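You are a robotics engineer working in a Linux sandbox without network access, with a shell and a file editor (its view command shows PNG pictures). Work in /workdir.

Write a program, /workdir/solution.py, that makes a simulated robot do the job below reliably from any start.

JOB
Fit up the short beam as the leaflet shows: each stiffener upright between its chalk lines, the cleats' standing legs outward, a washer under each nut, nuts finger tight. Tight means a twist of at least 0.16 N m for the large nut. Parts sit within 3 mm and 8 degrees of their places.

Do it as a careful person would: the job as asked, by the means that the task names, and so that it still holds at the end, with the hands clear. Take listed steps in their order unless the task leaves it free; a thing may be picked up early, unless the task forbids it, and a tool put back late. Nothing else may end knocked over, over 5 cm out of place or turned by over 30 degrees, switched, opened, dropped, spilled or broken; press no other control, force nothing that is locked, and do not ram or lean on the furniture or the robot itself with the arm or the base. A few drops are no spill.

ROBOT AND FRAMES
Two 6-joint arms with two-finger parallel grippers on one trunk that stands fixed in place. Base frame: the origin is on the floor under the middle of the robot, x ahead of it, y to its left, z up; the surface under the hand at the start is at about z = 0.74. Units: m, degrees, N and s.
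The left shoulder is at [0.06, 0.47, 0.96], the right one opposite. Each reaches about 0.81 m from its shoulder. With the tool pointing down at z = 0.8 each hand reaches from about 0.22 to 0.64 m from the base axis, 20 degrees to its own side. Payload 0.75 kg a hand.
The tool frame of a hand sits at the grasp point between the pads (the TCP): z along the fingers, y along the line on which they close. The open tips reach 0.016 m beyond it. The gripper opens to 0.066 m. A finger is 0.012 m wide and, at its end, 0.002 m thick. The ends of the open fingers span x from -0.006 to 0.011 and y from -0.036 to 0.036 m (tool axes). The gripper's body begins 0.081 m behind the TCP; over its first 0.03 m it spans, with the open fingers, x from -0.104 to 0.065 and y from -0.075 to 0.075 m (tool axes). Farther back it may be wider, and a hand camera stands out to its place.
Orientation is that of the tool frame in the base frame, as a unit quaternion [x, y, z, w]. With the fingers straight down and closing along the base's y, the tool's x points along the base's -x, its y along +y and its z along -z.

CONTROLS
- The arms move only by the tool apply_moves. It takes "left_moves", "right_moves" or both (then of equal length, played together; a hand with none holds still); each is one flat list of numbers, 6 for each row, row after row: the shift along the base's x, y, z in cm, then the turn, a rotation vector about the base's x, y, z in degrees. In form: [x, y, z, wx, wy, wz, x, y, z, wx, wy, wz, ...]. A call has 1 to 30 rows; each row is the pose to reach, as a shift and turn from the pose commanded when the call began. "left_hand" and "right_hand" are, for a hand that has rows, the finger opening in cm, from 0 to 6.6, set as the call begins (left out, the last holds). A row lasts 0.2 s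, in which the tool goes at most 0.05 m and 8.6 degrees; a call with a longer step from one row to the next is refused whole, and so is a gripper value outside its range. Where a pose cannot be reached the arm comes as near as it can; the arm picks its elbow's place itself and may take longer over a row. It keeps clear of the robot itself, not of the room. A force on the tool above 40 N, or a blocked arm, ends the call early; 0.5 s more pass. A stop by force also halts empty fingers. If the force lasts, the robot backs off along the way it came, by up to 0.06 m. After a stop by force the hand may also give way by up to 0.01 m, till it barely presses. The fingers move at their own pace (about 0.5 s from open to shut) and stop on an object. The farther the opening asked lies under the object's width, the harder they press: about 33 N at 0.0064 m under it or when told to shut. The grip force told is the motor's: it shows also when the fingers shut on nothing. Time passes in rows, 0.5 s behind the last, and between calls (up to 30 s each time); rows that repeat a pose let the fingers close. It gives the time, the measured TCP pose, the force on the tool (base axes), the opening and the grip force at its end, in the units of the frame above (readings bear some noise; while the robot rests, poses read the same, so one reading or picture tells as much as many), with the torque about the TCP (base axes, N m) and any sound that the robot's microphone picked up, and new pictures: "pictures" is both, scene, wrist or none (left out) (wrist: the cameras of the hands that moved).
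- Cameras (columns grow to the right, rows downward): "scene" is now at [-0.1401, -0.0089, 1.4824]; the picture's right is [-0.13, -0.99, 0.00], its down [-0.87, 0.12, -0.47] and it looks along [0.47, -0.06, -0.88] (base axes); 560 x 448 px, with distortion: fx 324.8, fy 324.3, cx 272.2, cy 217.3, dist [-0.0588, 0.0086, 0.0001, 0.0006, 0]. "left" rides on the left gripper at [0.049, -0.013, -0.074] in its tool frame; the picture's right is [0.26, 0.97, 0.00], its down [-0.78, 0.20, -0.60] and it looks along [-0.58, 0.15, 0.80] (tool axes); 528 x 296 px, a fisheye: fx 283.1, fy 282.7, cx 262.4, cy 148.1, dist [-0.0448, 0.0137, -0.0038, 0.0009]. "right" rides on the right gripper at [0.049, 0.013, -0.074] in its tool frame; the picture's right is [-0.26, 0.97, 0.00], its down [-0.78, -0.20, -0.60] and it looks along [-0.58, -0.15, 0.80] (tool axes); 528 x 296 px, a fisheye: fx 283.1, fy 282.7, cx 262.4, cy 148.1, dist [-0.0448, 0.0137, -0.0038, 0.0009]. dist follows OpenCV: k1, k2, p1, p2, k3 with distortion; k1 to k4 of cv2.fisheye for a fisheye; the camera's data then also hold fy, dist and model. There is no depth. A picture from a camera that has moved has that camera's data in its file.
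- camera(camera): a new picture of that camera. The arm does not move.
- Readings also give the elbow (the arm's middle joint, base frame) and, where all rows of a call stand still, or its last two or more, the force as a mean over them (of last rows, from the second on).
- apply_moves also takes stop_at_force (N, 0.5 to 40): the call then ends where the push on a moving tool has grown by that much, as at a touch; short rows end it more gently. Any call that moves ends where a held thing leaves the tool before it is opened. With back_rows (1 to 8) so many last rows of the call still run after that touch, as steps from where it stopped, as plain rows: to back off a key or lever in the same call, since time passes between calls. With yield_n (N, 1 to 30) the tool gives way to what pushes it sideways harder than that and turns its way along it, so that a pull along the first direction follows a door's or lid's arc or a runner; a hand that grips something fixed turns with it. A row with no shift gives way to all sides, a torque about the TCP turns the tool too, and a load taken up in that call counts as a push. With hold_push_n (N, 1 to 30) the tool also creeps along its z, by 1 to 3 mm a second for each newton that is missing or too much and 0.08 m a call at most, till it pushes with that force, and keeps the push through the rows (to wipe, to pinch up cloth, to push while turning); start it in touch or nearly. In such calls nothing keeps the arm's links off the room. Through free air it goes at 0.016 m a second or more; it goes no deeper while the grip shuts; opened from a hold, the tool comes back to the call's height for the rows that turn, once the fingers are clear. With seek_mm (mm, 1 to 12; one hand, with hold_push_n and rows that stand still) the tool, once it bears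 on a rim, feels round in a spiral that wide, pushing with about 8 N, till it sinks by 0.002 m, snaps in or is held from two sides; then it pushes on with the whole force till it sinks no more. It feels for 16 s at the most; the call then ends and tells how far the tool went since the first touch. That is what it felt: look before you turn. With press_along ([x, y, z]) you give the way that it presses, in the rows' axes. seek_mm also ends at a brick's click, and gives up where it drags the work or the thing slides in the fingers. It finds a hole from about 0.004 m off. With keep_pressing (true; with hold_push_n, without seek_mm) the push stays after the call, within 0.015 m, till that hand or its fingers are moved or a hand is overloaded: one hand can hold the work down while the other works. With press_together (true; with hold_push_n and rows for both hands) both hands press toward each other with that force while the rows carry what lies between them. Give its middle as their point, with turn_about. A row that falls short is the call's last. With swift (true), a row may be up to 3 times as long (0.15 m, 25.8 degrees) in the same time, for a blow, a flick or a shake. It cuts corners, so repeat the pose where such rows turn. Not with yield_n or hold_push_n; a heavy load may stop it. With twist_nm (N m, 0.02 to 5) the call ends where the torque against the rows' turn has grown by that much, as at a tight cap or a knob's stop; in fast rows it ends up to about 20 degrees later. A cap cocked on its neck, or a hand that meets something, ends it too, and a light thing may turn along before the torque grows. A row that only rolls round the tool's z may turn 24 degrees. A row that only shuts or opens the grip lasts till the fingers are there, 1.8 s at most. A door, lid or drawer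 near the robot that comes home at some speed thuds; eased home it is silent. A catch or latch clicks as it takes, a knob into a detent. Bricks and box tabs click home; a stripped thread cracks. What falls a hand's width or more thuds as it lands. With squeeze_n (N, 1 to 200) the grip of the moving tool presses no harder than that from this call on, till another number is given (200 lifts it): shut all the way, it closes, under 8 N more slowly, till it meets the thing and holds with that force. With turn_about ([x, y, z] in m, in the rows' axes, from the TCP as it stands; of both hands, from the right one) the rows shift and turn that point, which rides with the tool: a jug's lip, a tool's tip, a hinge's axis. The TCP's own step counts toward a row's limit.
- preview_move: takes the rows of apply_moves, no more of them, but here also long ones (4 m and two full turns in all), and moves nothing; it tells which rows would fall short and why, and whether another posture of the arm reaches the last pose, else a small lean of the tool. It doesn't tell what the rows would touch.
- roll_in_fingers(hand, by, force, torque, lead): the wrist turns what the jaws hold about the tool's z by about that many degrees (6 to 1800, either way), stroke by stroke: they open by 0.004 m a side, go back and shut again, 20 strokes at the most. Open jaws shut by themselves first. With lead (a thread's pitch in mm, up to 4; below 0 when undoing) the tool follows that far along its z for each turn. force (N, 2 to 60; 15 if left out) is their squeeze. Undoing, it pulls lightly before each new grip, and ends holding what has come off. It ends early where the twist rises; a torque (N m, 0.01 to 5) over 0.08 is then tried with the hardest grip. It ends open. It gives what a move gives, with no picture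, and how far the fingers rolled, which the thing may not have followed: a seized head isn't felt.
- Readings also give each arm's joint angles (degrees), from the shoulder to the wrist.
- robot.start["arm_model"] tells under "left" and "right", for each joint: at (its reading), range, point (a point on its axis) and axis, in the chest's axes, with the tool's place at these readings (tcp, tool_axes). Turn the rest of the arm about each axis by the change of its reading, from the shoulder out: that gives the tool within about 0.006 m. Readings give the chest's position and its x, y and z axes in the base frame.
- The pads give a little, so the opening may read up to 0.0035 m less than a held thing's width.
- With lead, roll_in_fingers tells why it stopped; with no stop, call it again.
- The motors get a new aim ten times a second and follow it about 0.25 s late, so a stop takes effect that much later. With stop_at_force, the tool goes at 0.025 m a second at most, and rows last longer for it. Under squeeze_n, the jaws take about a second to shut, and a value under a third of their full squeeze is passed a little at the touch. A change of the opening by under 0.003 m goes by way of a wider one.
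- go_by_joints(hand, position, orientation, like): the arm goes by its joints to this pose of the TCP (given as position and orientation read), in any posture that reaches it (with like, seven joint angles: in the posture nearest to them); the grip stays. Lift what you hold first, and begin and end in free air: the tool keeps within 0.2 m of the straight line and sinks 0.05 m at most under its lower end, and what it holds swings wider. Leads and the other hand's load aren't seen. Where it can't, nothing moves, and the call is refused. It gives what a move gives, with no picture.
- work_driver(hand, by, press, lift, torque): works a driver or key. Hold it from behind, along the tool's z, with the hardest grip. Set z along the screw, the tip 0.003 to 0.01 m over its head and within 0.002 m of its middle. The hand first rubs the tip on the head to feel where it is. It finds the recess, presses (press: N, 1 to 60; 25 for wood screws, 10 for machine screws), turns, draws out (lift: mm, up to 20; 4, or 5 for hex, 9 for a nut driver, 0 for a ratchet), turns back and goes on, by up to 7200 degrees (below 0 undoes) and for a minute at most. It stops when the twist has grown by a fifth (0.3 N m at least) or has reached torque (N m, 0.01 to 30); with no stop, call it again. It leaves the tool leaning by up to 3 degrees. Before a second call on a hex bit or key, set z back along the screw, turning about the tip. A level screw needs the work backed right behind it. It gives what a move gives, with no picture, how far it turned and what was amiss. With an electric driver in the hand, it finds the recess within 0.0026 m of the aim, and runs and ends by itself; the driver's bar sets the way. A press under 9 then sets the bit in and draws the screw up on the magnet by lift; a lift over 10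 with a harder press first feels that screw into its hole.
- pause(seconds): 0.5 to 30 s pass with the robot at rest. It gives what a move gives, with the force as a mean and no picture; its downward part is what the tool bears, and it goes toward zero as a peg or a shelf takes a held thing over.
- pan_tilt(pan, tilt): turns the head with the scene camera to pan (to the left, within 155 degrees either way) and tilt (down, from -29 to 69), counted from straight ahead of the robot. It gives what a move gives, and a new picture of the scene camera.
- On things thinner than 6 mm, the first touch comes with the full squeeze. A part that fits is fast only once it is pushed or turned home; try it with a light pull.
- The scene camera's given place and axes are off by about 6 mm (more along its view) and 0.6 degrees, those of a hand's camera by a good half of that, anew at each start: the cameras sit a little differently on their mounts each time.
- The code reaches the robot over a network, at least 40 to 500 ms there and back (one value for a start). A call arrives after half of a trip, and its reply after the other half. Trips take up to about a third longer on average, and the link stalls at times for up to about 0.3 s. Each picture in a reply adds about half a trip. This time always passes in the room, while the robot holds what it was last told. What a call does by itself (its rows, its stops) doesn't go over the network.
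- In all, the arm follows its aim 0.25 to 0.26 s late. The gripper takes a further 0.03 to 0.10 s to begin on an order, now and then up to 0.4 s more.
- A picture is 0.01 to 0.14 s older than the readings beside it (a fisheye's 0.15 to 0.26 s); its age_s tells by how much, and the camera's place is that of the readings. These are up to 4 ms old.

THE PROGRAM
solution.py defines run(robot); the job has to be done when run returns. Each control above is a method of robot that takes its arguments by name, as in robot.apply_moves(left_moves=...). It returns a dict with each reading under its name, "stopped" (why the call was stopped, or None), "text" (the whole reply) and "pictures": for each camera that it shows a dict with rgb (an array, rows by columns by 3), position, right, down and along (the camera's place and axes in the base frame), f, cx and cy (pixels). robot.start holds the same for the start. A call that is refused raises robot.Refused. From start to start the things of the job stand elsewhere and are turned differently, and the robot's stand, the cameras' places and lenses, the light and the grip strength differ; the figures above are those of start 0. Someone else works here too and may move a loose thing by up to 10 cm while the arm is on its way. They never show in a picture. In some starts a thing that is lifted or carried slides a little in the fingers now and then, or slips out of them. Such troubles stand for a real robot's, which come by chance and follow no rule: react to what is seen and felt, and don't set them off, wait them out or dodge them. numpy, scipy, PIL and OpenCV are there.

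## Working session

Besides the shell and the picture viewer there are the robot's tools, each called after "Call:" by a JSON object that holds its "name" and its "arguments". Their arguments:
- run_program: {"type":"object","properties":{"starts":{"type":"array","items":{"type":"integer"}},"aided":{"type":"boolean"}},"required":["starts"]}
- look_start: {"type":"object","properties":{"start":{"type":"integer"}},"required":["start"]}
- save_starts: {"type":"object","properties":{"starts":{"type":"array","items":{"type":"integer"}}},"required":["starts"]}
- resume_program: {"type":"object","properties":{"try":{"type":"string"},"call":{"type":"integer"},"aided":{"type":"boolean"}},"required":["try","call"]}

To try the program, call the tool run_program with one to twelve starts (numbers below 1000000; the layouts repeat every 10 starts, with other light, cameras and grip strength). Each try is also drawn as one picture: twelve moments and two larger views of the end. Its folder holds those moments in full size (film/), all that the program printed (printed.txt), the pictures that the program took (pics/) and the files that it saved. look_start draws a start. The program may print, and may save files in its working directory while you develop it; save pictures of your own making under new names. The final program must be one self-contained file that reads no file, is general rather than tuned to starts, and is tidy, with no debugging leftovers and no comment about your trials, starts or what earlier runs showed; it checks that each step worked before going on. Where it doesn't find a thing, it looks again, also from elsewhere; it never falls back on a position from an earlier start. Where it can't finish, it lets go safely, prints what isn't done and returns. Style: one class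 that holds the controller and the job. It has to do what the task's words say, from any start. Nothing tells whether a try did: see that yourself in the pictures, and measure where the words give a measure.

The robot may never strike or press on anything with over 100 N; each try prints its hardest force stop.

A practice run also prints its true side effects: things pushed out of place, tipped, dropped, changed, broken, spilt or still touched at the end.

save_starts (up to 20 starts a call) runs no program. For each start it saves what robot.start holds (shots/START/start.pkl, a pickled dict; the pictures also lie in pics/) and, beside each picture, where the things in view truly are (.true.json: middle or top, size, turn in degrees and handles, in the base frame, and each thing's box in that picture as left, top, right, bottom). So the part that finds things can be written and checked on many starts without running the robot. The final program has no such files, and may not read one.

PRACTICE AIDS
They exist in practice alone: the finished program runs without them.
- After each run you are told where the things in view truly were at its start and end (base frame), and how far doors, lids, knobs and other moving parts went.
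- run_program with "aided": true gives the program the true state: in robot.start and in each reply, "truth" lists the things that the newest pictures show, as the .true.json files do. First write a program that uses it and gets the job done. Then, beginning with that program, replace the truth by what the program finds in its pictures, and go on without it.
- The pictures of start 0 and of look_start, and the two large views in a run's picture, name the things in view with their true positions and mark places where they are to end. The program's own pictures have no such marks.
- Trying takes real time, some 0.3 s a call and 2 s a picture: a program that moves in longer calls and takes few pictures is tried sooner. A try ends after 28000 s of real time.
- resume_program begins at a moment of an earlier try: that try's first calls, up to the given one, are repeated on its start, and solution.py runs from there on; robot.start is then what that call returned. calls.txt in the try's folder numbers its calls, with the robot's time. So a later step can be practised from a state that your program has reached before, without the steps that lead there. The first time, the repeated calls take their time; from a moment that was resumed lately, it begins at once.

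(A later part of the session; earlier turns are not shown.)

```bash
cd /workdir; cat src/d_control.py
```

```text
# ---------------------------------------------------------------- the controller and the job

PARKED = {hand: pointing((0.25, 0.47 * side, 1.02)) for hand, side in SIDE.items()}
SAFE_HEIGHT, PRESS, LIFT_TORQUE = 0.11, 0.006, 9.9
TIGHT, WRIST_FRICTION, SHORT_STROKE, FAIR_STROKE = 0.24, 0.03, 32 * DEG, 44 * DEG
VIEWS = [(-0.12, 0.17, 0.23, -25, 10, 0.066), (-0.07, 0.2, 0.18, -80, 0, 0.045), (-0.1, 0.12, 0.15, 20, 15, 0.066),
         (-0.12, 0.1, 0.18, -30, -15, 0.03), (-0.03, 0.15, 0.135, -45, 20, 0.066)]


def cheapest(options):
    return min(options, key=lambda option: option.cost, default=None)


class BeamFitter:
    """Finds the parts, moves the arms by what the hand cameras see, and fits up the beam."""

    def __init__(self, robot):
        self.robot, self.reply = robot, robot.start
        self.arms = {hand: SimpleNamespace(
            aim=read_pose(robot.start, hand), aim_known=False, opening=0.066, part=None, hold=None, load=0.0,
            strength=LIFT_TORQUE, trim=np.zeros((2, 6)), offsets=np.zeros(6), mount=np.eye(4), slack=np.zeros(6))
            for hand in SIDE}
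        self.beam, self.beam_guess, self.bench, self.sightings, self.things = None, None, None, [], []
        self.searched, self.inspected, self.dropped = False, False, None
        self.faults = RuntimeError, ValueError, cv2.error, robot.Refused
        self.errors, self.doubt = np.zeros(30), np.diag(self.error_priors() ** 2)

    # ------------------------------------------------------------ calibration

    @staticmethod
    def error_priors():
        """Likely sizes of the errors: the beam's pose, then each arm's joints and camera mount."""
        arm = np.r_[np.array([1.2, 1.0, 1.0, 2.5, 2.0, 3.0]) * DEG, [0.0025] * 3, [0.25 * DEG] * 3]
        return np.r_[0.008, 0.008, 0.003, 0.05 * DEG, 0.05 * DEG, 1 * DEG, arm, arm]

    @staticmethod
    def slots(hand):
        first = 6 if hand == "left" else 18
        return slice(first, first + 6), slice(first + 6, first + 12)

    def camera_pose(self, hand, q, told, slack=0.0):
        arm = self.arms[hand]
        return forward(hand, q + arm.offsets + slack) @ inverse(forward(hand, q)) @ told @ arm.mount

    def predict(self, hand, q, told):
        """How the camera should see the beam (the fingers, if q is None), and the errors' effect on that."""
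        joints, mount = self.slots(hand)
        arm, effect = self.arms[hand], np.zeros((6, 30))
        if q is None:
            view = inverse(MOUNT[hand] @ arm.mount)
        else:
            view = inverse(self.camera_pose(hand, q, told)) @ self.beam
            effect[:, :6] = np.eye(6)
            back = np.kron(np.eye(2), self.beam[:3, :3].T)
            effect[:, joints] = -back @ jacobian(hand, q + arm.offsets, self.beam[:3, 3])
        effect[:, mount] = -adjoint(inverse(view))
        return view, effect

    def calibrate(self):
        """Least squares over all sightings for the beam's pose, the joints' offsets and the camera mounts."""
        prior, before = np.diag(self.error_priors() ** -2.0), self.beam
        for _ in range(3):
            normal, pull = prior.copy(), -prior @ self.errors
            for hand, q, told, seen, info in self.sightings:
                view, effect = self.predict(hand, q, told)
                miss = untwist(inverse(view) @ seen)
                weighted = effect.T @ info / np.sqrt(1 + miss @ info @ miss / 20)
                normal, pull = normal + weighted @ effect, pull + weighted @ miss
            self.doubt = np.linalg.inv(normal)
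            self.errors = self.errors + self.doubt @ pull
            self.beam = self.beam_guess @ twist(self.errors[:6])
            for hand, arm in self.arms.items():
                joints, mount = self.slots(hand)
                arm.offsets, arm.mount = self.errors[joints], twist(self.errors[mount])
        for thing in self.things:
            thing.pose = self.beam @ inverse(before) @ thing.pose

    def record(self, hand, q, told, seen, info, play):
        """Keeps a sighting, trusted no further than the play (a spread) that the model leaves out."""
        info = 0.4 * info
        info = info - info @ play @ np.linalg.solve(np.eye(play.shape[1]) + play.T @ info @ play, play.T @ info)
        self.sightings.append((hand, q, told, seen, info))
        self.calibrate()

    def sight_fingers(self, hand, pic):
        view, effect = self.predict(hand, None, None)
        play = spread_of((0.0002, 0.0005, 0.0003), 0.1)
        spread = np.linalg.cholesky(effect @ self.doubt @ effect.T + play @ play.T)
        bare = SimpleNamespace(**{**vars(pic), "pose": np.eye(4), "free": np.ones_like(pic.free)})
        fit = search(bare, finger_shape(round(self.arms[hand].opening, 4))[0], view, spread)
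        if fit and fit.share > 0.75:
            self.record(hand, None, None, fit.pose, fit.info, play)
        return fit

    def sight_beam(self, hand, pic):
        """Finds the camera's true pose from the beam; a hand without a load learns from it for good."""
        arm, q = self.arms[hand], self.joints(hand)
        view, effect = self.predict(hand, q, pic.told)
        bend = np.array([0.04, 0.04, 0.05, 0.1, 0.1, 0.1]) * DEG * (1 + 5 * arm.load)
        play = effect[:, self.slots(hand)[0]] * bend
        spread = np.linalg.cholesky(effect @ self.doubt @ effect.T + play @ play.T)
        fit = search(pic, SHAPES["beam"], pic.pose @ view, spread, self.solids(fixed=False), tries=6)
        if not fit or fit.size < 25 or fit.share < 0.6:
            return None
        seen = inverse(pic.pose) @ fit.pose
        if not arm.load:
            self.record(hand, q, pic.told, seen, fit.info, play)
            view = self.predict(hand, q, pic.told)[0]
        weighted = play.T @ fit.info * 0.4
        arm.slack = bend * np.linalg.solve(np.eye(6) + weighted @ play, weighted @ untwist(inverse(view) @ seen))
        pic.pose = self.camera_pose(hand, q, pic.told, arm.slack)
        return fit

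    def hand_picture(self, hand):
        """The hand's newest picture with its true pose, the fingers masked out."""
        if hand not in self.reply.get("pictures", {}):
            self.reply = {**self.reply, **self.robot.camera(camera=hand)}
        arm, pic = self.arms[hand], picture(self.reply["pictures"][hand])
        pic.pose = self.camera_pose(hand, self.joints(hand), pic.told, arm.slack)
        for body in finger_shape(round(self.reply[hand + "_grip_width"], 3))[1]:
            cover(pic, carry(inverse(MOUNT[hand] @ arm.mount), body))
        return pic

    def learn_arm(self, hand):
        """Looks at the beam and the fingers from several postures."""
        side, seen = SIDE[hand], 0
        for x, y, z, heading, tilt, opening in VIEWS:
            goal = pointing(self.beam[:3, 3] + (x, side * y, z), side * heading * DEG, tilt * DEG)
            self.move(hand, from_polar(hand, to_polar(hand, goal), 0.58), opening=opening, look=True)
            self.sight_fingers(hand, self.hand_picture(hand))
            seen += bool(self.sight_beam(hand, self.hand_picture(hand)))
        return seen >= 3

    # ------------------------------------------------------------ motion

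    def joints(self, hand):
        return read_joints(self.reply, hand)

    def tool(self, hand):
        """Where the tool truly is."""
        arm = self.arms[hand]
        return forward(hand, self.joints(hand) + arm.offsets + arm.slack)

    def motor_angles(self, hand, tool):
        arm = self.arms[hand]
        return solve_joints(hand, tool) - arm.offsets - arm.slack

    def resting_aim(self, hand, q):
        """The aim at which the arm rests at these angles; after a stop the robot sets about the same."""
        return forward(hand, q - rest_band(hand, q, self.arms[hand].load).mean(0))

    def send(self, hand, aims, opening=None, look=False, swift=False, **options):
        """Plays the aims row by row. Returns why they were stopped, or None."""
        arm, rows, last = self.arms[hand], [], self.arms[hand].aim
        pace, options = (3, {**options, "swift": True}) if swift else (1, options)
        for aim in aims:
            rows += between(last, aim, 0.048 * pace, 8.3 * DEG * pace)
            last = aim
        while rows:
            count = next((i for i, row in enumerate(rows[:30]) if np.linalg.norm(gap(arm.aim, row)[3:]) > 2.7), 30)
            part, rows = rows[:count], rows[count:]
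            call = {hand + "_moves": [float(value) for row in part
                                      for value in gap(arm.aim, row) * np.repeat([100, 1 / DEG], 3)], **options}
            if opening is not None:
                call[hand + "_hand"], arm.opening, opening = round(100 * opening, 2), opening, None
            if look and not rows:
                call["pictures"] = "wrist"
            self.reply = self.robot.apply_moves(**call)
            arm.aim = part[-1]
            stop = self.reply["stopped"] or next((key for key in self.reply if "out of reach" in key), None)
            if stop:
                arm.aim, arm.aim_known = self.resting_aim(hand, self.joints(hand)), False
                return stop
        return None

    def overloaded(self, hand, q):
        """Whether the shoulder can only hold or lower its load here, but not raise it."""
        arm = self.arms[hand]
        return arm.load > 0 and shoulder_torque(hand, q, arm.load) > arm.strength

    def track_for(self, hand, poses):
        """Motor angles from here through the poses. An overloaded shoulder stays, and the tool leans instead."""
        track = [self.joints(hand)]
        for pose in poses:
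            q = self.motor_angles(hand, pose)
            if q[1] < track[-1][1] and self.overloaded(hand, track[-1]):
                q = with_shoulder_at(hand, q, track[-1][1], self.arms[hand].hold[:3, 3])
            track.append(q)
        return np.array(track)

    def follow(self, hand, poses, opening=None, wait=0, look=False, free=True, **options):
        """Leads the tool through these true poses, each joint's aim set ahead by its sag and friction.
        In free air it learns from where the arm ends up, and a stop is a fault; otherwise the stop is returned."""
        arm, start, track = self.arms[hand], self.joints(hand), self.track_for(hand, poses)
        low, high = rest_band(hand, start, arm.load) + arm.trim
        place = np.clip((start - solve_joints(hand, arm.aim) - low) / (high - low), 0.15, 0.85)
        aims, turned = [arm.aim] * wait, start.copy()
        for previous, q in zip(track, track[1:]):
            going = np.abs(q - turned) > (0.03 if free else 0.12) * DEG
            new_place = np.where(going, q < turned, place)
            if np.abs(new_place - place)[1:3].max() > 0.4:
                low, high = rest_band(hand, previous, arm.load) + arm.trim
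                aims.append(forward(hand, previous - low - new_place * (high - low)))
            place, turned = new_place, np.where(going, q, turned)
            low, high = rest_band(hand, q, arm.load) + arm.trim
            aims.append(forward(hand, q - low - place * (high - low)))
        stop = self.send(hand, aims + aims[-1:] * (free + look), opening, look, **options)
        if stop and "blocked" in stop and (torque := shoulder_torque(hand, self.joints(hand), arm.load)) > 9:
            arm.strength = min(arm.strength, torque - 0.2)
        if free and stop:
            raise RuntimeError(f"the {hand} arm's move ended early: {stop}")
        if free:
            miss = gap(forward(hand, track[-1]), forward(hand, self.joints(hand)))[:3]
            lever = jacobian(hand, track[-1])[:3, :3]
            share = np.linalg.solve(lever.T @ lever + 0.006 * np.eye(3), lever.T @ miss)
            for joint in np.flatnonzero(np.isin(place[:3], (0, 1)) & (np.linalg.norm(miss) < 0.008)):
                arm.trim[int(place[joint]), joint] += 0.35 * share[joint]
            arm.trim += np.outer([-0.5, 0.5], np.maximum(arm.trim[0] - arm.trim[1] - 0.6 * (high - low), 0))
        return stop

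    def move(self, hand, goal, stride=0.03, **options):
        return self.follow(hand, between(self.tool(hand), goal, stride), **options)

    def settle(self, hand, goal, within=0.0007, tries=4):
        """Creeps onto a pose in free air."""
        for _ in range(tries):
            miss = gap(*(forward(hand, q) for q in self.track_for(hand, [goal])))
            if np.linalg.norm(miss[:3] * (1, 1, 0.5)) < within and np.linalg.norm(miss[3:]) < 0.7 * DEG:
                return
            self.follow(hand, [goal])

    def relax(self, hand, opening):
        """Lets the arm bear only itself and press on nothing, then opens the fingers."""
        arm = self.arms[hand]
        arm.load = 0.0
        self.send(hand, [self.resting_aim(hand, self.joints(hand))])
        self.send(hand, [arm.aim], opening)

    def jump(self, hand, goal):
        """Goes to a pose by the joints, after which the arm's aim is known exactly."""
        arm, aim = self.arms[hand], self.resting_aim(hand, self.motor_angles(hand, goal))
        self.reply = self.robot.go_by_joints(hand=hand, position=aim[:3, 3].tolist(),
                                             orientation=Rotation.from_matrix(aim[:3, :3]).as_quat().tolist(),
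                                             like=list(self.reply[hand + "_joint angles"]))
        arm.aim_known = not self.reply["stopped"]
        arm.aim = aim if arm.aim_known else self.resting_aim(hand, self.joints(hand))

    def bulk(self, hand):
        """The shapes that go with the hand, and their poses in the tool frame."""
        arm = self.arms[hand]
        if arm.part:
            return [(hand_shape(hand, KINDS[arm.part.kind].width), np.eye(4)), (SHAPES[arm.part.kind], arm.hold)]
        return [(hand_shape(hand, round(arm.opening, 3)), np.eye(4))]

    def aloft(self, hand, tool):
        """The pose raised, if need be, till the hand and its load are above all that lies on the bench."""
        lowest = min(carry(tool @ pose, thing.points)[:, 2].min() for thing, pose in self.bulk(hand))
        return shifted(tool, max(self.beam[2, 3] + SAFE_HEIGHT - lowest, 0) * UP)

    def travel(self, hand, goal, **options):
        """Rises, swings round the shoulder clear of the leaflet, and comes down on the goal."""
        arm, start = self.arms[hand], self.tool(hand)
        first, last = (to_polar(hand, self.aloft(hand, pose)) for pose in (start, goal))
        way = last - first
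        count = int(max(np.linalg.norm(way[:3] * (1, max(first[0], last[0]), 1)) / 0.035,
                        np.hypot(way[1] + way[3], way[4]) / (7.5 * DEG))) + 2
        tall = [PLATFORM] + [body for thing in self.things if thing.kind == "leaflet"
                             for body in placed(SHAPES["leaflet"], thing.pose)]
        swings = []
        for pull, lift in ((0, 0), (0.04, 0), (0, 0.04), (0.08, 0.03), (0.14, 0.06)):
            swing = [from_polar(hand, first + way * share + np.sin(np.pi * share) * np.array([-pull, 0, lift, 0, 0, 0]))
                     for share in np.linspace(0, 1, count + 1)]
            swing = [from_polar(hand, to_polar(hand, self.aloft(hand, pose))) for pose in swing]
            room = min(clearance(thing, tool @ pose, tall) for tool in swing[1:-1] for thing, pose in self.bulk(hand))
            swings.append((room, swing))
            if room > 0.01:
                break
        swing = max(swings, key=lambda option: option[0])[1]
        poses = between(start, swing[0], 0.03)
        if not arm.aim_known:
            self.follow(hand, poses, free=False)
            self.jump(hand, self.tool(hand))
            poses = []
        self.follow(hand, poses + swing + between(swing[-1], goal, 0.03), **options)

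    def park(self, hand):
        if np.linalg.norm(self.tool(hand)[:3, 3] - PARKED[hand][:3, 3]) > 0.03:
            self.travel(hand, PARKED[hand])
```

```bash
cd /workdir; cat src/e_find.py src/f_plan.py
```

```text
    # ------------------------------------------------------------ finding things

    def add(self, kind, pose, holder=None):
        self.things.append(SimpleNamespace(kind=kind, pose=pose, holder=holder, seat=None, seen_close=False,
                                           tight=False))
        return self.things[-1]

    def forget(self, part):
        self.things, self.searched = [thing for thing in self.things if thing is not part], False

    def lose(self, part, point):
        """Forgets a part that has fallen from a point, and notes the place below it."""
        self.forget(part)
        over_beam = depth_in(placed(CHANNEL, self.beam)[0], point[None] + 0.03 * UP)[0] > 0
        self.dropped = np.r_[point[:2], self.beam[2, 3] + (WEB_TOP if over_beam else -BEARER)]

    def all_of(self, kind):
        return [thing for thing in self.things if thing.kind in (kind, FALLEN.get(kind))]

    def seat_of(self, part):
        return self.beam @ KINDS[part.kind].seats[part.seat]

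    def loose(self, kind):
        return [part for part in self.all_of(kind) if part.seat is None]

    def missing(self, kind):
        return len(KINDS[kind].seats) - len(self.all_of(kind))

    def scene_picture(self):
        """A picture from the head, with its pose put right by the beam, and the parked hands masked out."""
        pic = picture(self.robot.camera(camera="scene")["pictures"]["scene"])
        spread = adjoint(inverse(self.beam) @ pic.pose) @ spread_of(0.008, 0.8)
        fit = search(pic, SHAPES["beam"], self.beam, spread, self.solids(fixed=False))
        if fit and fit.share > 0.5:
            pic.pose = self.beam @ inverse(fit.pose) @ pic.pose
        for hand in SIDE:
            cover_solids(pic, placed(hand_shape(hand, 0.066), self.tool(hand)), 4)
        return pic

    def find_workplace(self):
        """Finds the beam, the leaflet, the bench, the washers' rack and the stiffeners' holders."""
        for pan, tilt in ((0, 50), (0, 42), (15, 55), (-15, 55)):
            fit = find_beam(picture(self.robot.pan_tilt(pan=pan, tilt=tilt)["pictures"]["scene"]))
            if fit:
                break
        else:
            raise RuntimeError("the beam was not found")
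        self.beam = self.beam_guess = level((*fit.pose[:2, 3], BENCH_Z + BEARER), wrap(yaw_of(fit.pose), np.pi))
        pic = self.scene_picture()
        cover_solids(pic, placed(SHAPES["beam"], self.beam), 1)
        if fit := find_leaflet(pic, self.beam):
            cover_solids(pic, placed(SHAPES["leaflet"], self.add("leaflet", fit.pose).pose))
        self.bench = find_bench(pic, self.beam)
        keep_to(pic, self.bench)
        for kind in ("rack", "full holder", "full holder"):
            fits = scan(pic, kind, self.beam, self.bench)
            if not fits or fits[0].quality < 0.45:
                continue
            pose = level((*fits[0].pose[:2, 3], BENCH_Z), yaw_of(fits[0].pose))
            cover_solids(pic, placed(SHAPES[kind], pose))
            fixture = self.add(kind.split()[-1], pose)
            for x in PEGS_X if kind == "rack" else ():
                self.add("washer", pose @ level((x, 0, PEG_Z)), fixture)
            if kind != "rack":
                self.add("stiffener", pose @ level((0, 0, SLOT_Z)), fixture)

    def convincing(self, pic, kind, fit):
        if kind == "nut" and not pic.fisheye and (fit.quality < 0.56 or darkness(pic, self.beam, fit.pose) > 0.7):
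            return False
        return fit.size > 4 and fit.share > 0.66 and fit.quality > 0.48

    def floors_for(self, pose):
        """The heights at which a part about this pose may lie, or None if it surely stands on the bench."""
        return None if self.dropped is None and self.on_bench(pose) else self.beam[2, 3] + FLOORS

    def spot(self, pic, kind, known):
        """What looks like a part of a kind, as (kind, pose), best first; of the things known so far only these.
        After a fall a hand's camera also looks in the beam, and for parts that have tipped over."""
        pic, strays = copied(pic), pic.fisheye and self.dropped is not None
        for thing in self.things:
            clutter = strays and kind in ("washer", "nut") and thing.kind not in (kind, "leaflet")
            if not clutter and all(thing is not part for part in known):
                cover_solids(pic, placed(SHAPES[thing.kind], thing.pose))
        bench = hull(np.r_[self.bench.corners, self.bench.corners - (0.05 * pic.fisheye, 0, 0)])
        places = [(copied(pic), bench, -BEARER), (pic, placed(CHANNEL, self.beam)[0], WEB_TOP + 0.003)][:1 + strays]
        cover_solids(places[0][0], placed(SHAPES["beam"], self.beam), 1)
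        fallen = kind in FALLEN and (strays or kind == "stiffener" and self.dropped is not None)
        options = {"blockers": self.solids(*known), "floors": self.beam[2, 3] + FLOORS} if strays else {}
        fits, found = [], []
        for (view, area, height), form in product(places, [kind, FALLEN.get(kind)][:1 + fallen]):
            keep_to(view, area)
            fits += [(form, fit) for fit in scan(view, form, self.beam, area, height, **options)
                     if self.convincing(view, form, fit) and (not strays or fit.share > 0.75 and fit.size > 14)]
        for form, fit in sorted(fits, key=lambda item: -item[1].value):
            others = [body for other, pose in found for body in placed(SHAPES[other], pose)]
            if clearance(SHAPES[form], shifted(fit.pose, 0.002 * UP), others) > -0.001:
                height = fit.pose[2, 3] if strays else self.beam[2, 3] - BEARER
                found.append((form, level((*fit.pose[:2, 3], height), yaw_of(fit.pose))))
        return found

    def notice(self, pic, kind):
        """Adds the loose parts of a kind that a picture shows, in place of any that have gone from the bench."""
        known = [part for part in self.loose(kind) if self.on_bench(part.pose) and part.kind == kind]
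        found, view = self.spot(pic, kind, known), copied(pic)
        cover_solids(view, self.solids(*known), 1)
        gone = [part for part in known if all(apart(part.pose, pose) > 0.018 for _, pose in found)
                and in_view(view, pixels_of(view, part.pose[None, :3, 3]), 10)[0]]
        for form, pose in found[:len(KINDS[kind].seats)]:
            if all(apart(part.pose, pose) > 0.018 for part in self.all_of(kind)):
                if not self.missing(kind) and gone:
                    self.forget(gone.pop())
                if self.missing(kind):
                    self.add(form, pose)

    def notice_seated(self, pic, kind):
        """Adds a part that has fallen right onto an open seat."""
        for index, rise in product(self.open_seats(kind), (0.012, 0.006, 0.0) if kind == "nut" else (0.0,)):
            seat = KINDS[kind].seats[index]
            pose = shifted(self.beam @ seat, rise * UP)
            if self.missing(kind) and index in self.open_seats(kind) and in_view(pic, pixels_of(pic, pose[:3, 3]))[0]:
                part = self.add(kind, pose)
                if not self.sight_part(pic, part, 0.002) or apart(part.pose, pose) > 0.003:
                    self.forget(part)
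                elif kind == "nut" or self.is_seated(pic, part, seat):
                    part.seat = index

    def survey(self):
        for hand in SIDE:
            self.park(hand)
        pic = self.scene_picture()
        for kind in ("nut", "cleat", "stiffener", "washer"):
            if self.missing(kind) or any(self.on_bench(part.pose) for part in self.loose(kind)):
                self.notice(pic, kind)

    def peer_at(self, point, distance=0.17):
        """Brings the better placed hand's camera to look at a point. Gives the hand and its picture, or None."""
        views = []
        for hand, tilt, turn in product(SIDE, (-20, -5, 10, 25, 40), (0, 40, -40, 90, -90)):
            bearing = np.arctan2(*(point - SHOULDER[hand])[1::-1])
            tool = self.aloft(hand, pointing(point, bearing + turn * DEG, tilt * DEG) @ frame((0.02, 0, -distance)))
            strain = self.strain(hand, tool)
            if strain < 0.9 and self.room(hand, 0.066, tool, self.solids()) > 0.01:
                views.append(SimpleNamespace(hand=hand, tool=tool, cost=strain + (tilt + 20) / 40 + abs(turn) / 90))
        if not views:
            return None
        view = cheapest(views)
        self.use(view.hand)
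        self.travel(view.hand, view.tool, opening=0.066, look=True)
        return self.look(view.hand)

    def confirm(self, part, kind):
        """Takes a close look at a part; if it is not there, what else the picture shows takes its place."""
        pic = self.peer_at(part.pose[:3, 3], 0.13)
        if not pic or not self.sight_part(pic, part, 0.025):
            self.forget(part)
            if pic:
                self.notice(pic, kind)

    def scout(self, kind):
        """Searches where a part fell, then with the head, then with the hands' cameras in the beam and all over."""
        x, y, z = self.beam[:3, 3]
        points = [None]
        if self.dropped is not None:
            points = [self.dropped, None] + list(carry(self.beam, [(0, y, WEB_TOP) for y in (-0.12, 0.12, 0)]))
        grid = np.array([(row, y + across, z - BEARER) for across in (-0.24, -0.06, 0.12, 0.3, 0.48, -0.42)
                         for row in (max(self.bench.low[0], 0.22) + 0.03, x - 0.12, x + 0.02, x + 0.14)])
        near = np.linalg.norm(grid - self.dropped, axis=1) if self.dropped is not None else grid[:, 0]
        for point in points + list(grid[np.argsort(near, kind="stable")]):
            checked = self.all_of(kind)
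            if point is None:
                self.survey()
            elif pic := self.peer_at(point):
                self.notice_seated(pic, kind)
                self.notice(pic, kind)
            for _ in range(4):
                if fresh := [part for part in self.loose(kind) if all(part is not other for other in checked)]:
                    checked.append(fresh[0])
                    self.confirm(fresh[0], kind)
            if not self.missing(kind):
                break
        self.searched = True

    def look(self, hand):
        """The hand's picture, with the camera's pose checked against the beam and what it holds found anew."""
        arm, pic = self.arms[hand], self.hand_picture(hand)
        camera = MOUNT[hand] @ arm.mount
        rest = copied(pic)
        if arm.part:
            thing, tool = SHAPES[arm.part.kind], pic.pose @ inverse(camera)
            spread = adjoint(inverse(arm.hold)) @ spread_of((0.001, 0.0003, 0.001), (1, 1.5, 0.4))
            fits = [search(pic, thing, tool @ arm.hold, spread * (k, 1, k, 1, k, 1)) for k in (1, 4)]
            fit = max(filter(None, fits), key=lambda fit: fit.value + 2 * (fit is fits[0]), default=None)
            if fit and fit.share > 0.6:
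                arm.hold = inverse(tool) @ fit.pose
            cover_solids(rest, placed(thing, tool @ arm.hold), 3)
        self.sight_beam(hand, rest)
        pic.pose = rest.pose
        return pic

    def sight_part(self, pic, part, reach=0.012):
        """Finds a resting part's exact pose near where it is believed to be. Returns whether it is there."""
        kind, pose, blockers = part.kind, part.pose, self.solids(part)
        if kind == "stiffener" and part.holder:
            kind, pose, blockers = "full holder", part.pose @ level((0, 0, -SLOT_Z)), []
        within = 180 if kind == "nut" or "stiffener" not in part.kind and not part.seen_close else 8
        found = hunt(pic, edge_field(pic), SHAPES[kind], pose, yaws_of(kind, within), reach)
        floors = None if part.holder else self.floors_for(pose)
        fits = [polish(pic, SHAPES[kind], start, blockers, 0.001, floors) for _, start in [(0, pose)] + found[:3]]
        fit = max(filter(None, fits), key=lambda fit: fit.value, default=None)
        expected = fit and kind == "stiffener" and part.seen_close and apart(fit.pose, pose) < 0.006
        if not fit or not (self.convincing(pic, kind, fit) or expected and fit.share > 0.6):
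            return False
        if kind == "full holder":
            part.holder.pose, fit.pose = fit.pose, fit.pose @ level((0, 0, SLOT_Z))
            fit = refine(pic, SHAPES["stiffener"], fit.pose, spread_of((0.0005, 0.0003, 0.0003), 0.2),
                         self.solids(part), reaches=(4, 3)) or fit
        turn = wrap(yaw_of(fit.pose) - yaw_of(part.pose), PERIOD[part.kind] * DEG) * (part.kind != "washer")
        part.pose, part.seen_close = level(fit.pose[:3, 3], yaw_of(part.pose) + turn), True
        if KINDS[part.kind].mass and lean_of(fit.pose) > 3 * DEG:
            part.pose = fit.pose @ level((0, 0, 0), yaw_of(part.pose) - yaw_of(fit.pose))
        return True

    # ------------------------------------------------------------ planning
    # A way is a grip with the tool's pose at one place, and a cost.

    def solids(self, *without, fixed=True):
        """All that stands on the bench, but for what the hands hold."""
        away = [*without, *(arm.part for arm in self.arms.values())]
        solids = [body for thing in self.things if all(thing is not other for other in away)
                  for body in placed(SHAPES[thing.kind], thing.pose)]
        return solids + (placed(SHAPES["beam"], self.beam) + [PLATFORM]) * fixed

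    def strain(self, hand, tool, rise=0.0, load=0.0):
        """How hard a pose, one that much higher and lifting a load there are: from 0 for easy to 1 at the limits."""
        span = stretch(hand, tool)
        if not 0.2 < span < REACH:
            return np.inf
        q = self.motor_angles(hand, tool)
        heavy = shoulder_torque(hand, q, load) - self.arms[hand].strength + 1.25 if load else 0
        q = q / DEG
        return max((span - 0.54) / (REACH - 0.54), (-q[2] - 50) / 16, (q[1] - 55) / 14.3, (abs(q[3]) - 60) / 40,
                   (30 - q[4]) / 18, (q[4] - 100) / 20, (abs(q[5]) - 130) / 33, heavy,
                   self.strain(hand, shifted(tool, rise * UP)) if rise else 0)

    @staticmethod
    def room(hand, opening, tool, solids):
        """How freely the hand stands at a pose; that its fingertips come close to a floor does not count."""
        return clearance(hand_shape(hand, opening), shifted(tool, 0.002 * UP), solids)

    def way_at(self, kind, pose, grip, solids, rise, load=0.0, blockers=()):
        """The best way to hold a part at a pose by a grip and raise it, with a view past the blockers."""
        reached, ways = [], []
        for turn in range(0, 360, 20 if kind in ("washer", "nut") else PERIOD[kind]):
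            tool = pose @ level((0, 0, 0), turn * DEG) @ grip.pose
            if (strain := self.strain(grip.hand, tool, rise, load)) < 1:
                off_flats, wrist = turn % PERIOD[kind] > 0, to_polar(grip.hand, tool)[3] / np.pi
                reached.append((strain ** 2 + 0.3 * wrist ** 2 + 1.2 * off_flats, tool))
        for cost, tool in sorted(reached, key=lambda option: option[0]):
            if ways and cost > cheapest(ways).cost:
                break
            room = self.room(grip.hand, grip.opening, tool, solids)
            if room > 0.002:
                eye = carry(tool, MOUNT[grip.hand][:3, 3] - 0.04 * UP)
                unseen = hidden(blockers, eye, carry(pose, SHAPES[kind].points[::5]), 0).mean()
                ways.append(SimpleNamespace(grip=grip, tool=tool, cost=cost + 2 * unseen + max(2 - room / 0.0025, 0)))
        return cheapest(ways)

    def sweep(self, grip, point, opening, solids, rise, margin=0.002):
        """The widest range of turns (low, high) through which a hand can take a round part at a point, or None."""
        middle = np.arctan2(*(point - SHOULDER[grip.hand])[1::-1]) - heading_of(grip.pose)

        def works(turn):
            tool = level(point, middle + turn * DEG) @ grip.pose
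            return self.strain(grip.hand, tool, rise) < 1 and self.room(grip.hand, opening, tool, solids) > margin

        for step in (12, 2):
            turns = np.arange(-180, 180, step)
            starts, ends = np.flatnonzero(np.diff(np.r_[0, list(map(works, turns)), 0])).reshape(-1, 2).T
            if len(starts):
                low, high = turns[starts[np.argmax(ends - starts)]], turns[ends[np.argmax(ends - starts)] - 1]
                while works(low - 1):
                    low -= 1
                while works(high + 1):
                    high += 1
                return middle + low * DEG, middle + high * DEG
        return None

    def way_to_seat(self, kind, seat, grip, solids):
        """A washer is let go over its seat, higher where room is short; a nut is set on the top of its stud."""
        facts = KINDS[kind]
        if kind in ("stiffener", "cleat"):
            return self.way_at(kind, seat, grip, solids, facts.hover)
        for rise in (0.005, 0.009, 0.013, 0.016) if kind == "washer" else (facts.entry - facts.probe,):
            point = seat[:3, 3] + rise * UP
            turns = self.sweep(grip, point, facts.release, solids, facts.hover - rise)
            if turns and turns[1] - turns[0] > 3 * DEG:
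                low, high = turns
                spare = min(20 * DEG, (high - low) / 2)
                turn = high - spare / 2 if kind == "nut" else np.clip(-heading_of(grip.pose), low + spare, high - spare)
                return SimpleNamespace(grip=grip, tool=level(point, turn) @ grip.pose,
                                       cost=0.4 / (high - low) + 50 * rise * (kind == "washer"))
        return None

    def ways_to_take(self, part, grips, rise, load):
        others = self.solids(part)
        solids = others + placed(SHAPES[part.kind], part.pose)
        ways = [way for grip in grips if (way := self.way_at(part.kind, part.pose, grip, solids, rise, load, others))]
        for way in ways:
            way.cost += way.grip.cost
        return sorted(ways, key=lambda way: way.cost)

    def sits_in(self, part, seat):
        """Whether a stiffener stands in the beam so near a seat that it need only be slid there."""
        off = np.abs(carry(inverse(seat), part.pose[:3, 3]))
        return part.kind == "stiffener" and (off < (0.006, 0.03, 0.025)).all()

    def on_bench(self, pose):
        return pose[2, 3] < self.beam[2, 3] - BEARER + 0.002

    def can_lift(self, part, pose):
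        """Whether the beam leaves the way up free."""
        solids = placed(SHAPES["beam"], self.beam)
        return not self.on_bench(pose) or all(clearance(SHAPES[part.kind], shifted(pose, rise * UP), solids) > 0.0025
                                              for rise in (0.006, 0.02, 0.05))

    def well_on_bench(self, part, pose):
        return depth_in(self.bench, carry(pose, SHAPES[part.kind].points[::3]) + 0.05 * UP).min() > 0.018

    def free_spots(self, part):
        """Poses on the bench where the part would lie clear of all else."""
        turns = {"stiffener": 6, "cleat": 12, "flat stiffener": 12}.get(part.kind, 1)
        step, solids = 0.025 if part.kind == "stiffener" else 0.04, self.solids(part)
        poses = (level((x, y, self.beam[2, 3] - BEARER), turn * PERIOD[part.kind] / turns * DEG) for x, y, turn in
                 product(np.arange(0.27, self.beam[0, 3] + 0.06, step), np.arange(-0.5, 0.51, 0.05), range(turns)))
        return [pose for pose in poses
                if self.well_on_bench(part, pose) and clearance(SHAPES[part.kind], pose, solids, 0.02) > 0.016]

    def drag_spots(self, part):
        """Poses to which the part can slide straight over the bench."""
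        thing, solids, spots = SHAPES[part.kind], self.solids(part), []
        now = min(clearance(thing, part.pose, solids), 0.002) - 0.0005
        for angle in np.arange(12) * np.pi / 6:
            for centimetres in range(1, 13):
                pose = shifted(part.pose, centimetres / 100 * rot_z(angle)[:, 0])
                room = clearance(thing, pose, solids)
                if room < now:
                    break
                if centimetres % 3 == 0 and room > 0.01 and self.can_lift(part, pose) and self.well_on_bench(part, pose):
                    spots.append(pose)
        return spots

    def detour(self, part, takes, onward, dragging):
        """The best leg to a place on the bench where one of the onward ways (if any are given) can take the part."""
        takes, onward = ([way for hand in SIDE for way in [way for way in ways if way.grip.hand == hand][:5]]
                         for ways in (takes, sorted(onward, key=lambda way: way.cost + way.grip.cost)))

        def leg_to(spot, solids):
            there = solids and solids + placed(SHAPES[part.kind], spot)
            rest = min((way.cost + way.grip.cost + take.cost for way in onward
                        if (take := self.way_at(part.kind, spot, way.grip, there, 0.02, KINDS[part.kind].mass))),
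                       default=None)
            if not onward:
                rest = 20 * min(abs(apart(spot, frame(point)) - 0.42) for point in SHOULDER.values())
            legs = []
            for take in takes if rest is not None else ():
                hand, slid = take.grip.hand, shifted(take.tool, spot[:3, 3] - part.pose[:3, 3])
                if not dragging:
                    put = self.way_at(part.kind, spot, take.grip, solids, 0.02)
                elif self.strain(hand, slid) < 1 and self.room(hand, take.grip.opening, slid, solids) > 0.002:
                    askew = 1 - abs((slid - take.tool)[:3, 3] @ slid[:3, 1]) / apart(spot, part.pose)
                    put = SimpleNamespace(tool=slid, cost=self.strain(hand, slid) ** 2 + 3 * askew * (part.kind == "nut"))
                else:
                    put = None
                if put:
                    legs.append(SimpleNamespace(take=take, put=put.tool, manner="drag" if dragging else "relay",
                                                cost=1.5 + take.cost + put.cost + rest + apart(spot, part.pose)))
            return cheapest(legs)

        spots = self.drag_spots(part) if dragging else self.free_spots(part)
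        ranked = sorted((leg.cost, index) for index, spot in enumerate(spots) if (leg := leg_to(spot, [])))
        solids, legs = self.solids(part), []
        for cost, index in ranked:
            if legs and cost > cheapest(legs).cost - 0.3:
                break
            legs += filter(None, [leg_to(spots[index], solids)])
        return cheapest(legs)

    def plan(self, part, seat):
        """The next leg of a part's way: straight to its seat, else carried or dragged to a better place."""
        kind, solids, on_bench = part.kind, self.solids(part), self.on_bench(part.pose)
        grips = grips_for(kind, not part.holder)
        rise = KINDS[kind].hover if part.pose[2, 3] > self.beam[2, 3] + 0.02 else 0.02
        rise, load = (0.01, 0.0) if self.sits_in(part, seat) else (rise, KINDS[kind].mass)
        takes = self.ways_to_take(part, grips, rise, load) if self.can_lift(part, part.pose) else []
        legs = []
        for take in takes:
            if legs and take.cost > cheapest(legs).cost:
                break
            if put := self.way_to_seat(kind, seat, take.grip, solids):
                legs.append(SimpleNamespace(take=take, put=put.tool, manner="seat", cost=take.cost + put.cost))
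        if legs and cheapest(legs).cost < 3 or self.sits_in(part, seat):
            return cheapest(legs)
        onward = list(filter(None, (self.way_to_seat(kind, seat, grip, solids) for grip in grips_for(kind, True))))
        if takes and onward:
            legs += filter(None, [self.detour(part, takes, onward, False)])
        if not legs and onward and on_bench:
            takes = self.ways_to_take(part, grips_for(kind, True, True), 0.0, 0.0)
            return self.detour(part, takes, onward, True) or self.detour(part, takes, [], True)
        return cheapest(legs)
```

```bash
cd /workdir; cat src/g_handle.py
```

```text
    # ------------------------------------------------------------ handling

    def use(self, hand):
        """Makes room for a hand by parking the other."""
        self.park("left" if hand == "right" else "right")

    def view_of(self, hand, tool, back):
        """A free pose drawn back along the fingers, from which the camera sees the place between them."""
        view, solids = tool @ frame((0, 0, -back)), self.solids()
        while self.room(hand, round(self.arms[hand].opening, 3), view, solids) < 0.005:
            view = shifted(view, 0.005 * UP)
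        return from_polar(hand, to_polar(hand, view), REACH)

    def reach_for(self, part, way):
        """Closes in on a part, looking as it goes. Returns False if the part lies otherwise than planned for."""
        hand, grip, planned = way.grip.hand, inverse(part.pose) @ way.tool, inverse(self.beam) @ part.pose
        self.use(hand)
        for step, back in enumerate((0.075, 0.035, 0.035)[part.seen_close:]):
            before = inverse(self.beam) @ part.pose
            go = self.move if step else self.travel
            go(hand, self.view_of(hand, part.pose @ grip, back), opening=way.grip.opening, look=True)
            pic = self.look(hand)
            if not self.sight_part(pic, part, 0.012 if part.seen_close else 0.02):
                self.forget(part)
                self.notice(pic, part.kind.split()[-1])
                return False
            change = untwist(inverse(planned) @ inverse(self.beam) @ part.pose)
            if np.linalg.norm(change[:2]) > 0.008 or abs(change[5]) > 6 * DEG:
                return False
            tool = part.pose @ grip
            if self.strain(hand, tool) > 1.1 or self.room(hand, way.grip.opening, tool, self.solids()) < 0.001:
                return False
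            if back < 0.05 and apart(before, inverse(self.beam) @ part.pose) < 0.004:
                break
        self.move(hand, tool @ frame((0, 0, -0.012)), 0.015)
        self.move(hand, tool, 0.004)
        self.settle(hand, tool, 0.001, 2)
        if np.linalg.norm(gap(self.tool(hand), tool)[:3]) > 0.003:
            part.seen_close = False
            raise RuntimeError(f"the hand did not get to the {part.kind}")
        return True

    def gripping(self, hand, kind):
        width = self.reply[hand + "_grip_width"]
        return KINDS[kind].width - 0.004 < width < KINDS[kind].width * 1.25 + 0.001

    def grasp(self, part, grip):
        hand, arm = grip.hand, self.arms[grip.hand]
        self.send(hand, [arm.aim], 0.0)
        if not self.gripping(hand, part.kind):
            self.forget(part)
            raise RuntimeError(f"the fingers missed the {part.kind}")
        turn = wrap(yaw_of(inverse(part.pose) @ self.tool(hand) @ inverse(grip.pose)), PERIOD[part.kind] * DEG)
        lying = part.pose @ level((0, 0, 0), yaw_of(inverse(part.pose) @ self.tool(hand) @ inverse(grip.pose)) - turn)
        off = untwist(inverse(self.tool(hand)) @ lying @ grip.pose) * (1, 0, 1, 0, 1, 0)
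        arm.part, arm.hold, part.holder = part, twist(off) @ inverse(grip.pose), None

    def let_go(self, hand, opening):
        """Opens without a jerk, notes where the part was left, and draws back for a look at it."""
        arm = self.arms[hand]
        part, pose = arm.part, self.tool(hand) @ arm.hold
        self.relax(hand, opening)
        part.pose, arm.part = level(pose[:3, 3], yaw_of(pose)), None
        self.move(hand, self.view_of(hand, self.tool(hand), 0.04), 0.012, look=True)
        return self.look(hand)

    def tool_for(self, hand, pose, planned):
        """The tool's pose that brings the held part to a pose, as near upright as room and reach allow."""
        arm = self.arms[hand]
        error = gap(planned @ arm.hold, pose)[3:]
        if arm.part.kind in ("washer", "nut"):
            error = np.cross((planned @ arm.hold)[:3, 2], UP)
        options = []
        for share in (1, 0.5, 0):
            tool = moved(planned, np.r_[0, 0, 0, error * share])
            tool = shifted(tool, pose[:3, 3] - (tool @ arm.hold)[:3, 3])
            if np.linalg.norm(error) * (1 - share) < 4 * DEG:
                room = self.room(hand, KINDS[arm.part.kind].release, tool, self.solids())
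                cost = max(self.strain(hand, tool, 0.02) - 1, 0) * 3 + max(0.002 - room, 0) * 500 + (1 - share) / 10
                options.append(SimpleNamespace(tool=tool, cost=cost))
        if cheapest(options).cost > 2:
            raise RuntimeError(f"the {arm.part.kind} has slid too far in the fingers")
        return cheapest(options).tool

    def work_loose(self, hand, way):
        """Pulls steadily, mostly with a jaw's face, at a nut that may stick under the beam. Returns whether it came."""
        start = self.tool(hand)
        along = abs(way @ start[:3, 1])
        pull = way / max(along / 0.018, np.sqrt(max(way @ way - along ** 2, 0)) / 0.006, 1)
        for _ in range(12):
            goal = shifted(start, (self.tool(hand) - start)[:3, 3] * (1, 1, 0) + pull)
            if self.move(hand, goal, 0.006, free=False):
                break
            if apart(self.tool(hand), goal) < 0.45 * np.linalg.norm(pull):
                return True
            self.reply = self.robot.pause(seconds=8)
            if apart(self.tool(hand), start) > 0.012:
                return True
        return False

    def drag(self, hand, goal):
        """Slides the held part over the bench, which bears its weight."""
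        part, start = self.arms[hand].part, self.tool(hand)
        way = (goal - start)[:3, 3] * (1, 1, 0)
        if part.kind != "nut" or self.work_loose(hand, way):
            self.move(hand, shifted(start, way - 0.001 * UP), 0.008, free=False)
        part.seen_close = False
        if not self.gripping(hand, part.kind):
            raise RuntimeError(f"the {part.kind} slipped out")
        self.let_go(hand, KINDS[part.kind].opening + 0.006)

    def set_down(self, hand, put, grip):
        """Puts the held part on the bench."""
        arm, pose = self.arms[hand], put @ inverse(grip.pose)
        part, arm.load = arm.part, KINDS[arm.part.kind].mass
        self.travel(hand, shifted(put, 0.025 * UP), look=True)
        self.look(hand)
        tool = self.tool_for(hand, pose, put)
        self.move(hand, shifted(tool, 0.006 * UP), 0.01)
        self.move(hand, shifted(tool, -0.002 * UP), 0.003, free=False)
        pic = self.let_go(hand, KINDS[part.kind].opening)
        part.pose = level((*part.pose[:2, 3], pose[2, 3]), yaw_of(part.pose))
        if not self.sight_part(pic, part):
            part.seen_close = False

    def put_aside(self, hand):
        """Puts the held part on a free place of the bench nearby."""
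        arm = self.arms[hand]
        grip = SimpleNamespace(hand=hand, pose=inverse(arm.hold), opening=KINDS[arm.part.kind].opening)
        kind, solids, here, q = arm.part.kind, self.solids(), self.tool(hand), self.joints(hand)
        ways = []
        for spot in sorted(self.free_spots(arm.part), key=lambda spot: apart(spot, here)):
            if way := self.way_at(kind, spot, grip, solids, 0.025):
                raising = max(q[1] - self.motor_angles(hand, way.tool)[1], 0) * self.overloaded(hand, q)
                ways.append(SimpleNamespace(tool=way.tool, cost=way.cost + 5 * apart(spot, here) + 20 * raising))
            if len(ways) > 60:
                break
        if not ways:
            raise RuntimeError(f"there is no room to put the {kind} down")
        self.set_down(hand, cheapest(ways).tool, grip)

    def stand_up(self, part):
        """Puts a part that has tipped over back on the bench, upright. A nut is swung up till it falls flat."""
        takes = self.ways_to_take(part, grips_for(part.kind, True), 0.04, KINDS[part.kind].mass)
        if not takes:
            self.forget(part)
            raise RuntimeError(f"no hand can get at a {part.kind}")
        grip = takes[0].grip
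        if self.reach_for(part, takes[0]):
            self.grasp(part, grip)
            if part.kind == "flat stiffener":
                return self.put_aside(self.hand_over(grip.hand))
            self.move(grip.hand, self.aloft(grip.hand, self.tool(grip.hand)))
            tilt = grip.tilt + 55 if grip.tilt < 0 else max(grip.tilt - 55, -42)
            part.kind, self.arms[grip.hand].hold = "nut", inverse(grip_pose("nut", tilt, 0.003))
            self.put_aside(grip.hand)

    def hand_over(self, giver):
        """Passes a flat stiffener to the other hand, which takes it across its thickness. Gives that hand."""
        raise RuntimeError("todo")

    def askew(self, hand, tool):
        """The turn about its middle that gives a held stiffener room between the flanges, and the hand most ease."""
        middle, solids = frame((tool @ self.arms[hand].hold)[:3, 3]), self.solids()
        ways = []
        for turn in np.array([18, -18, 14, -14, 10, -10]) * DEG:
            turned = middle @ level((0, 0, 0), turn) @ inverse(middle) @ tool
            strain = self.strain(hand, turned, KINDS["stiffener"].hover)
            if strain < 1 and self.room(hand, PLATE_THICK, turned, solids) > 0.002:
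                ways.append(SimpleNamespace(turn=turn, cost=strain - 10 * abs(turn)))
        return cheapest(ways).turn if ways else 0.0

    def insert(self, hand, seat, put, grip):
        """Carries the held part over its seat and lowers it till it is home; it feels round if it stands on top.
        A stiffener goes down askew and is squared on the web."""
        arm, kind = self.arms[hand], self.arms[hand].part.kind
        facts, put, arm.load = KINDS[kind], inverse(self.beam) @ put, KINDS[kind].mass
        last = (put @ inverse(grip.pose))[2, 3] - seat[2, 3]
        inside, nudge, turn = max(facts.entry - facts.probe, last), np.zeros(3), 0.0

        def at(height):
            goal = self.beam @ put @ inverse(grip.pose) @ level((0, 0, 0), turn)
            return shifted(self.tool_for(hand, goal, goal @ grip.pose), nudge + (height - last) * UP)

        def off_seat():
            if not self.gripping(hand, kind):
                raise RuntimeError(f"the {kind} slipped out")
            return (self.tool(hand) @ arm.hold - at(0) @ arm.hold)[:3, 3]

        def lower(height, stride):
            self.move(hand, at(height), stride, free=False)
            return off_seat()

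        def is_in(off):
            return off[2] - inside + (np.linalg.norm(off[:2]) + 0.001) * (kind == "nut") < 0.004

        def enter():
            self.travel(hand, at(facts.hover + 0.008), look=True)
            self.look(hand)
            for x, y in ((0, 0), (0, 0), (1, 0), (-1, 0), (0, 1), (0, -1), (2, 0), (-2, 0)):
                nudge[:2] = 0.0022 * np.array([x + y, 0] if kind == "stiffener" else [x, y]) * (1 + (turn != 0))
                self.move(hand, at(facts.entry + 0.006), 0.012, look=True)
                self.look(hand)
                self.settle(hand, at(facts.entry + 0.004))
                if is_in(lower(inside - 0.004 * (kind == "nut"), 0.003)):
                    return
                if kind == "cleat":
                    circle = [shifted(at(inside), 0.003 * rot_z(a)[:, 0]) for a in np.arange(13) * np.pi / 6]
                    self.follow(hand, circle + [at(inside)], free=False)
                    if is_in(off_seat()):
                        return
                self.move(hand, shifted(self.tool(hand), 0.008 * UP), 0.008, free=False)
            raise RuntimeError(f"the {kind} would not go in")

        if kind == "stiffener" and not (self.sits_in(arm.part, self.beam @ seat) and off_seat()[2] < 0.002):
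            turn = self.askew(hand, at(0))
        if not self.sits_in(arm.part, self.beam @ seat):
            enter()
        for _ in range(5 if last < inside - 0.001 else 0):
            lower(last + 0.004, 0.005)
            if turn:
                lower(-0.003, 0.002)
                turn, nudge[:] = 0.0, 0
                self.follow(hand, between(self.tool(hand), at(0.001), 0.002, 2 * DEG), free=False)
                nudge[0] = off_seat()[0]
            off = lower(last - 0.001, 0.002)
            if off[2] > last + 0.002:
                off = lower(last - 0.003, 0.002)
            if kind != "stiffener" or abs(off[1]) < 0.0012 and off[2] < 0.004:
                break
            if off[2] > 0.004:
                turn = self.askew(hand, at(0))

    def is_seated(self, pic, part, seat, within=0.002):
        """Measures a part against its seat; a stiffener at its top, whose edges show best."""
        kind, goal = part.kind, self.beam @ seat
        turn = yaw_of(part.pose) - yaw_of(goal)
        goal = goal @ level((0, 0, 0), turn - wrap(turn, PERIOD[kind] * DEG))
        spread = {"stiffener": spread_of((0.0005, 0.002, 0.001), (0.15, 0.5, 1.5)),
                  "cleat": spread_of((0.001, 0.001, 0.002), (1, 1, 1.5)),
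                  "washer": spread_of((0.0006, 0.0006, 0.003), (1, 1, 1.5))}[kind]
        fit = search(pic, SHAPES[kind], goal, spread, self.solids(part))
        if not fit or fit.share < 0.6:
            return False
        top = frame(PLATE_TALL * (kind == "stiffener") * UP)
        part.pose = level((fit.pose @ top - top)[:3, 3], yaw_of(fit.pose))
        error = untwist(inverse(goal @ top) @ fit.pose @ top)
        if kind == "washer":
            return error[2] < 0.012
        return np.linalg.norm(error[:3]) < within and np.linalg.norm(error[3:]) < 4 * DEG
```

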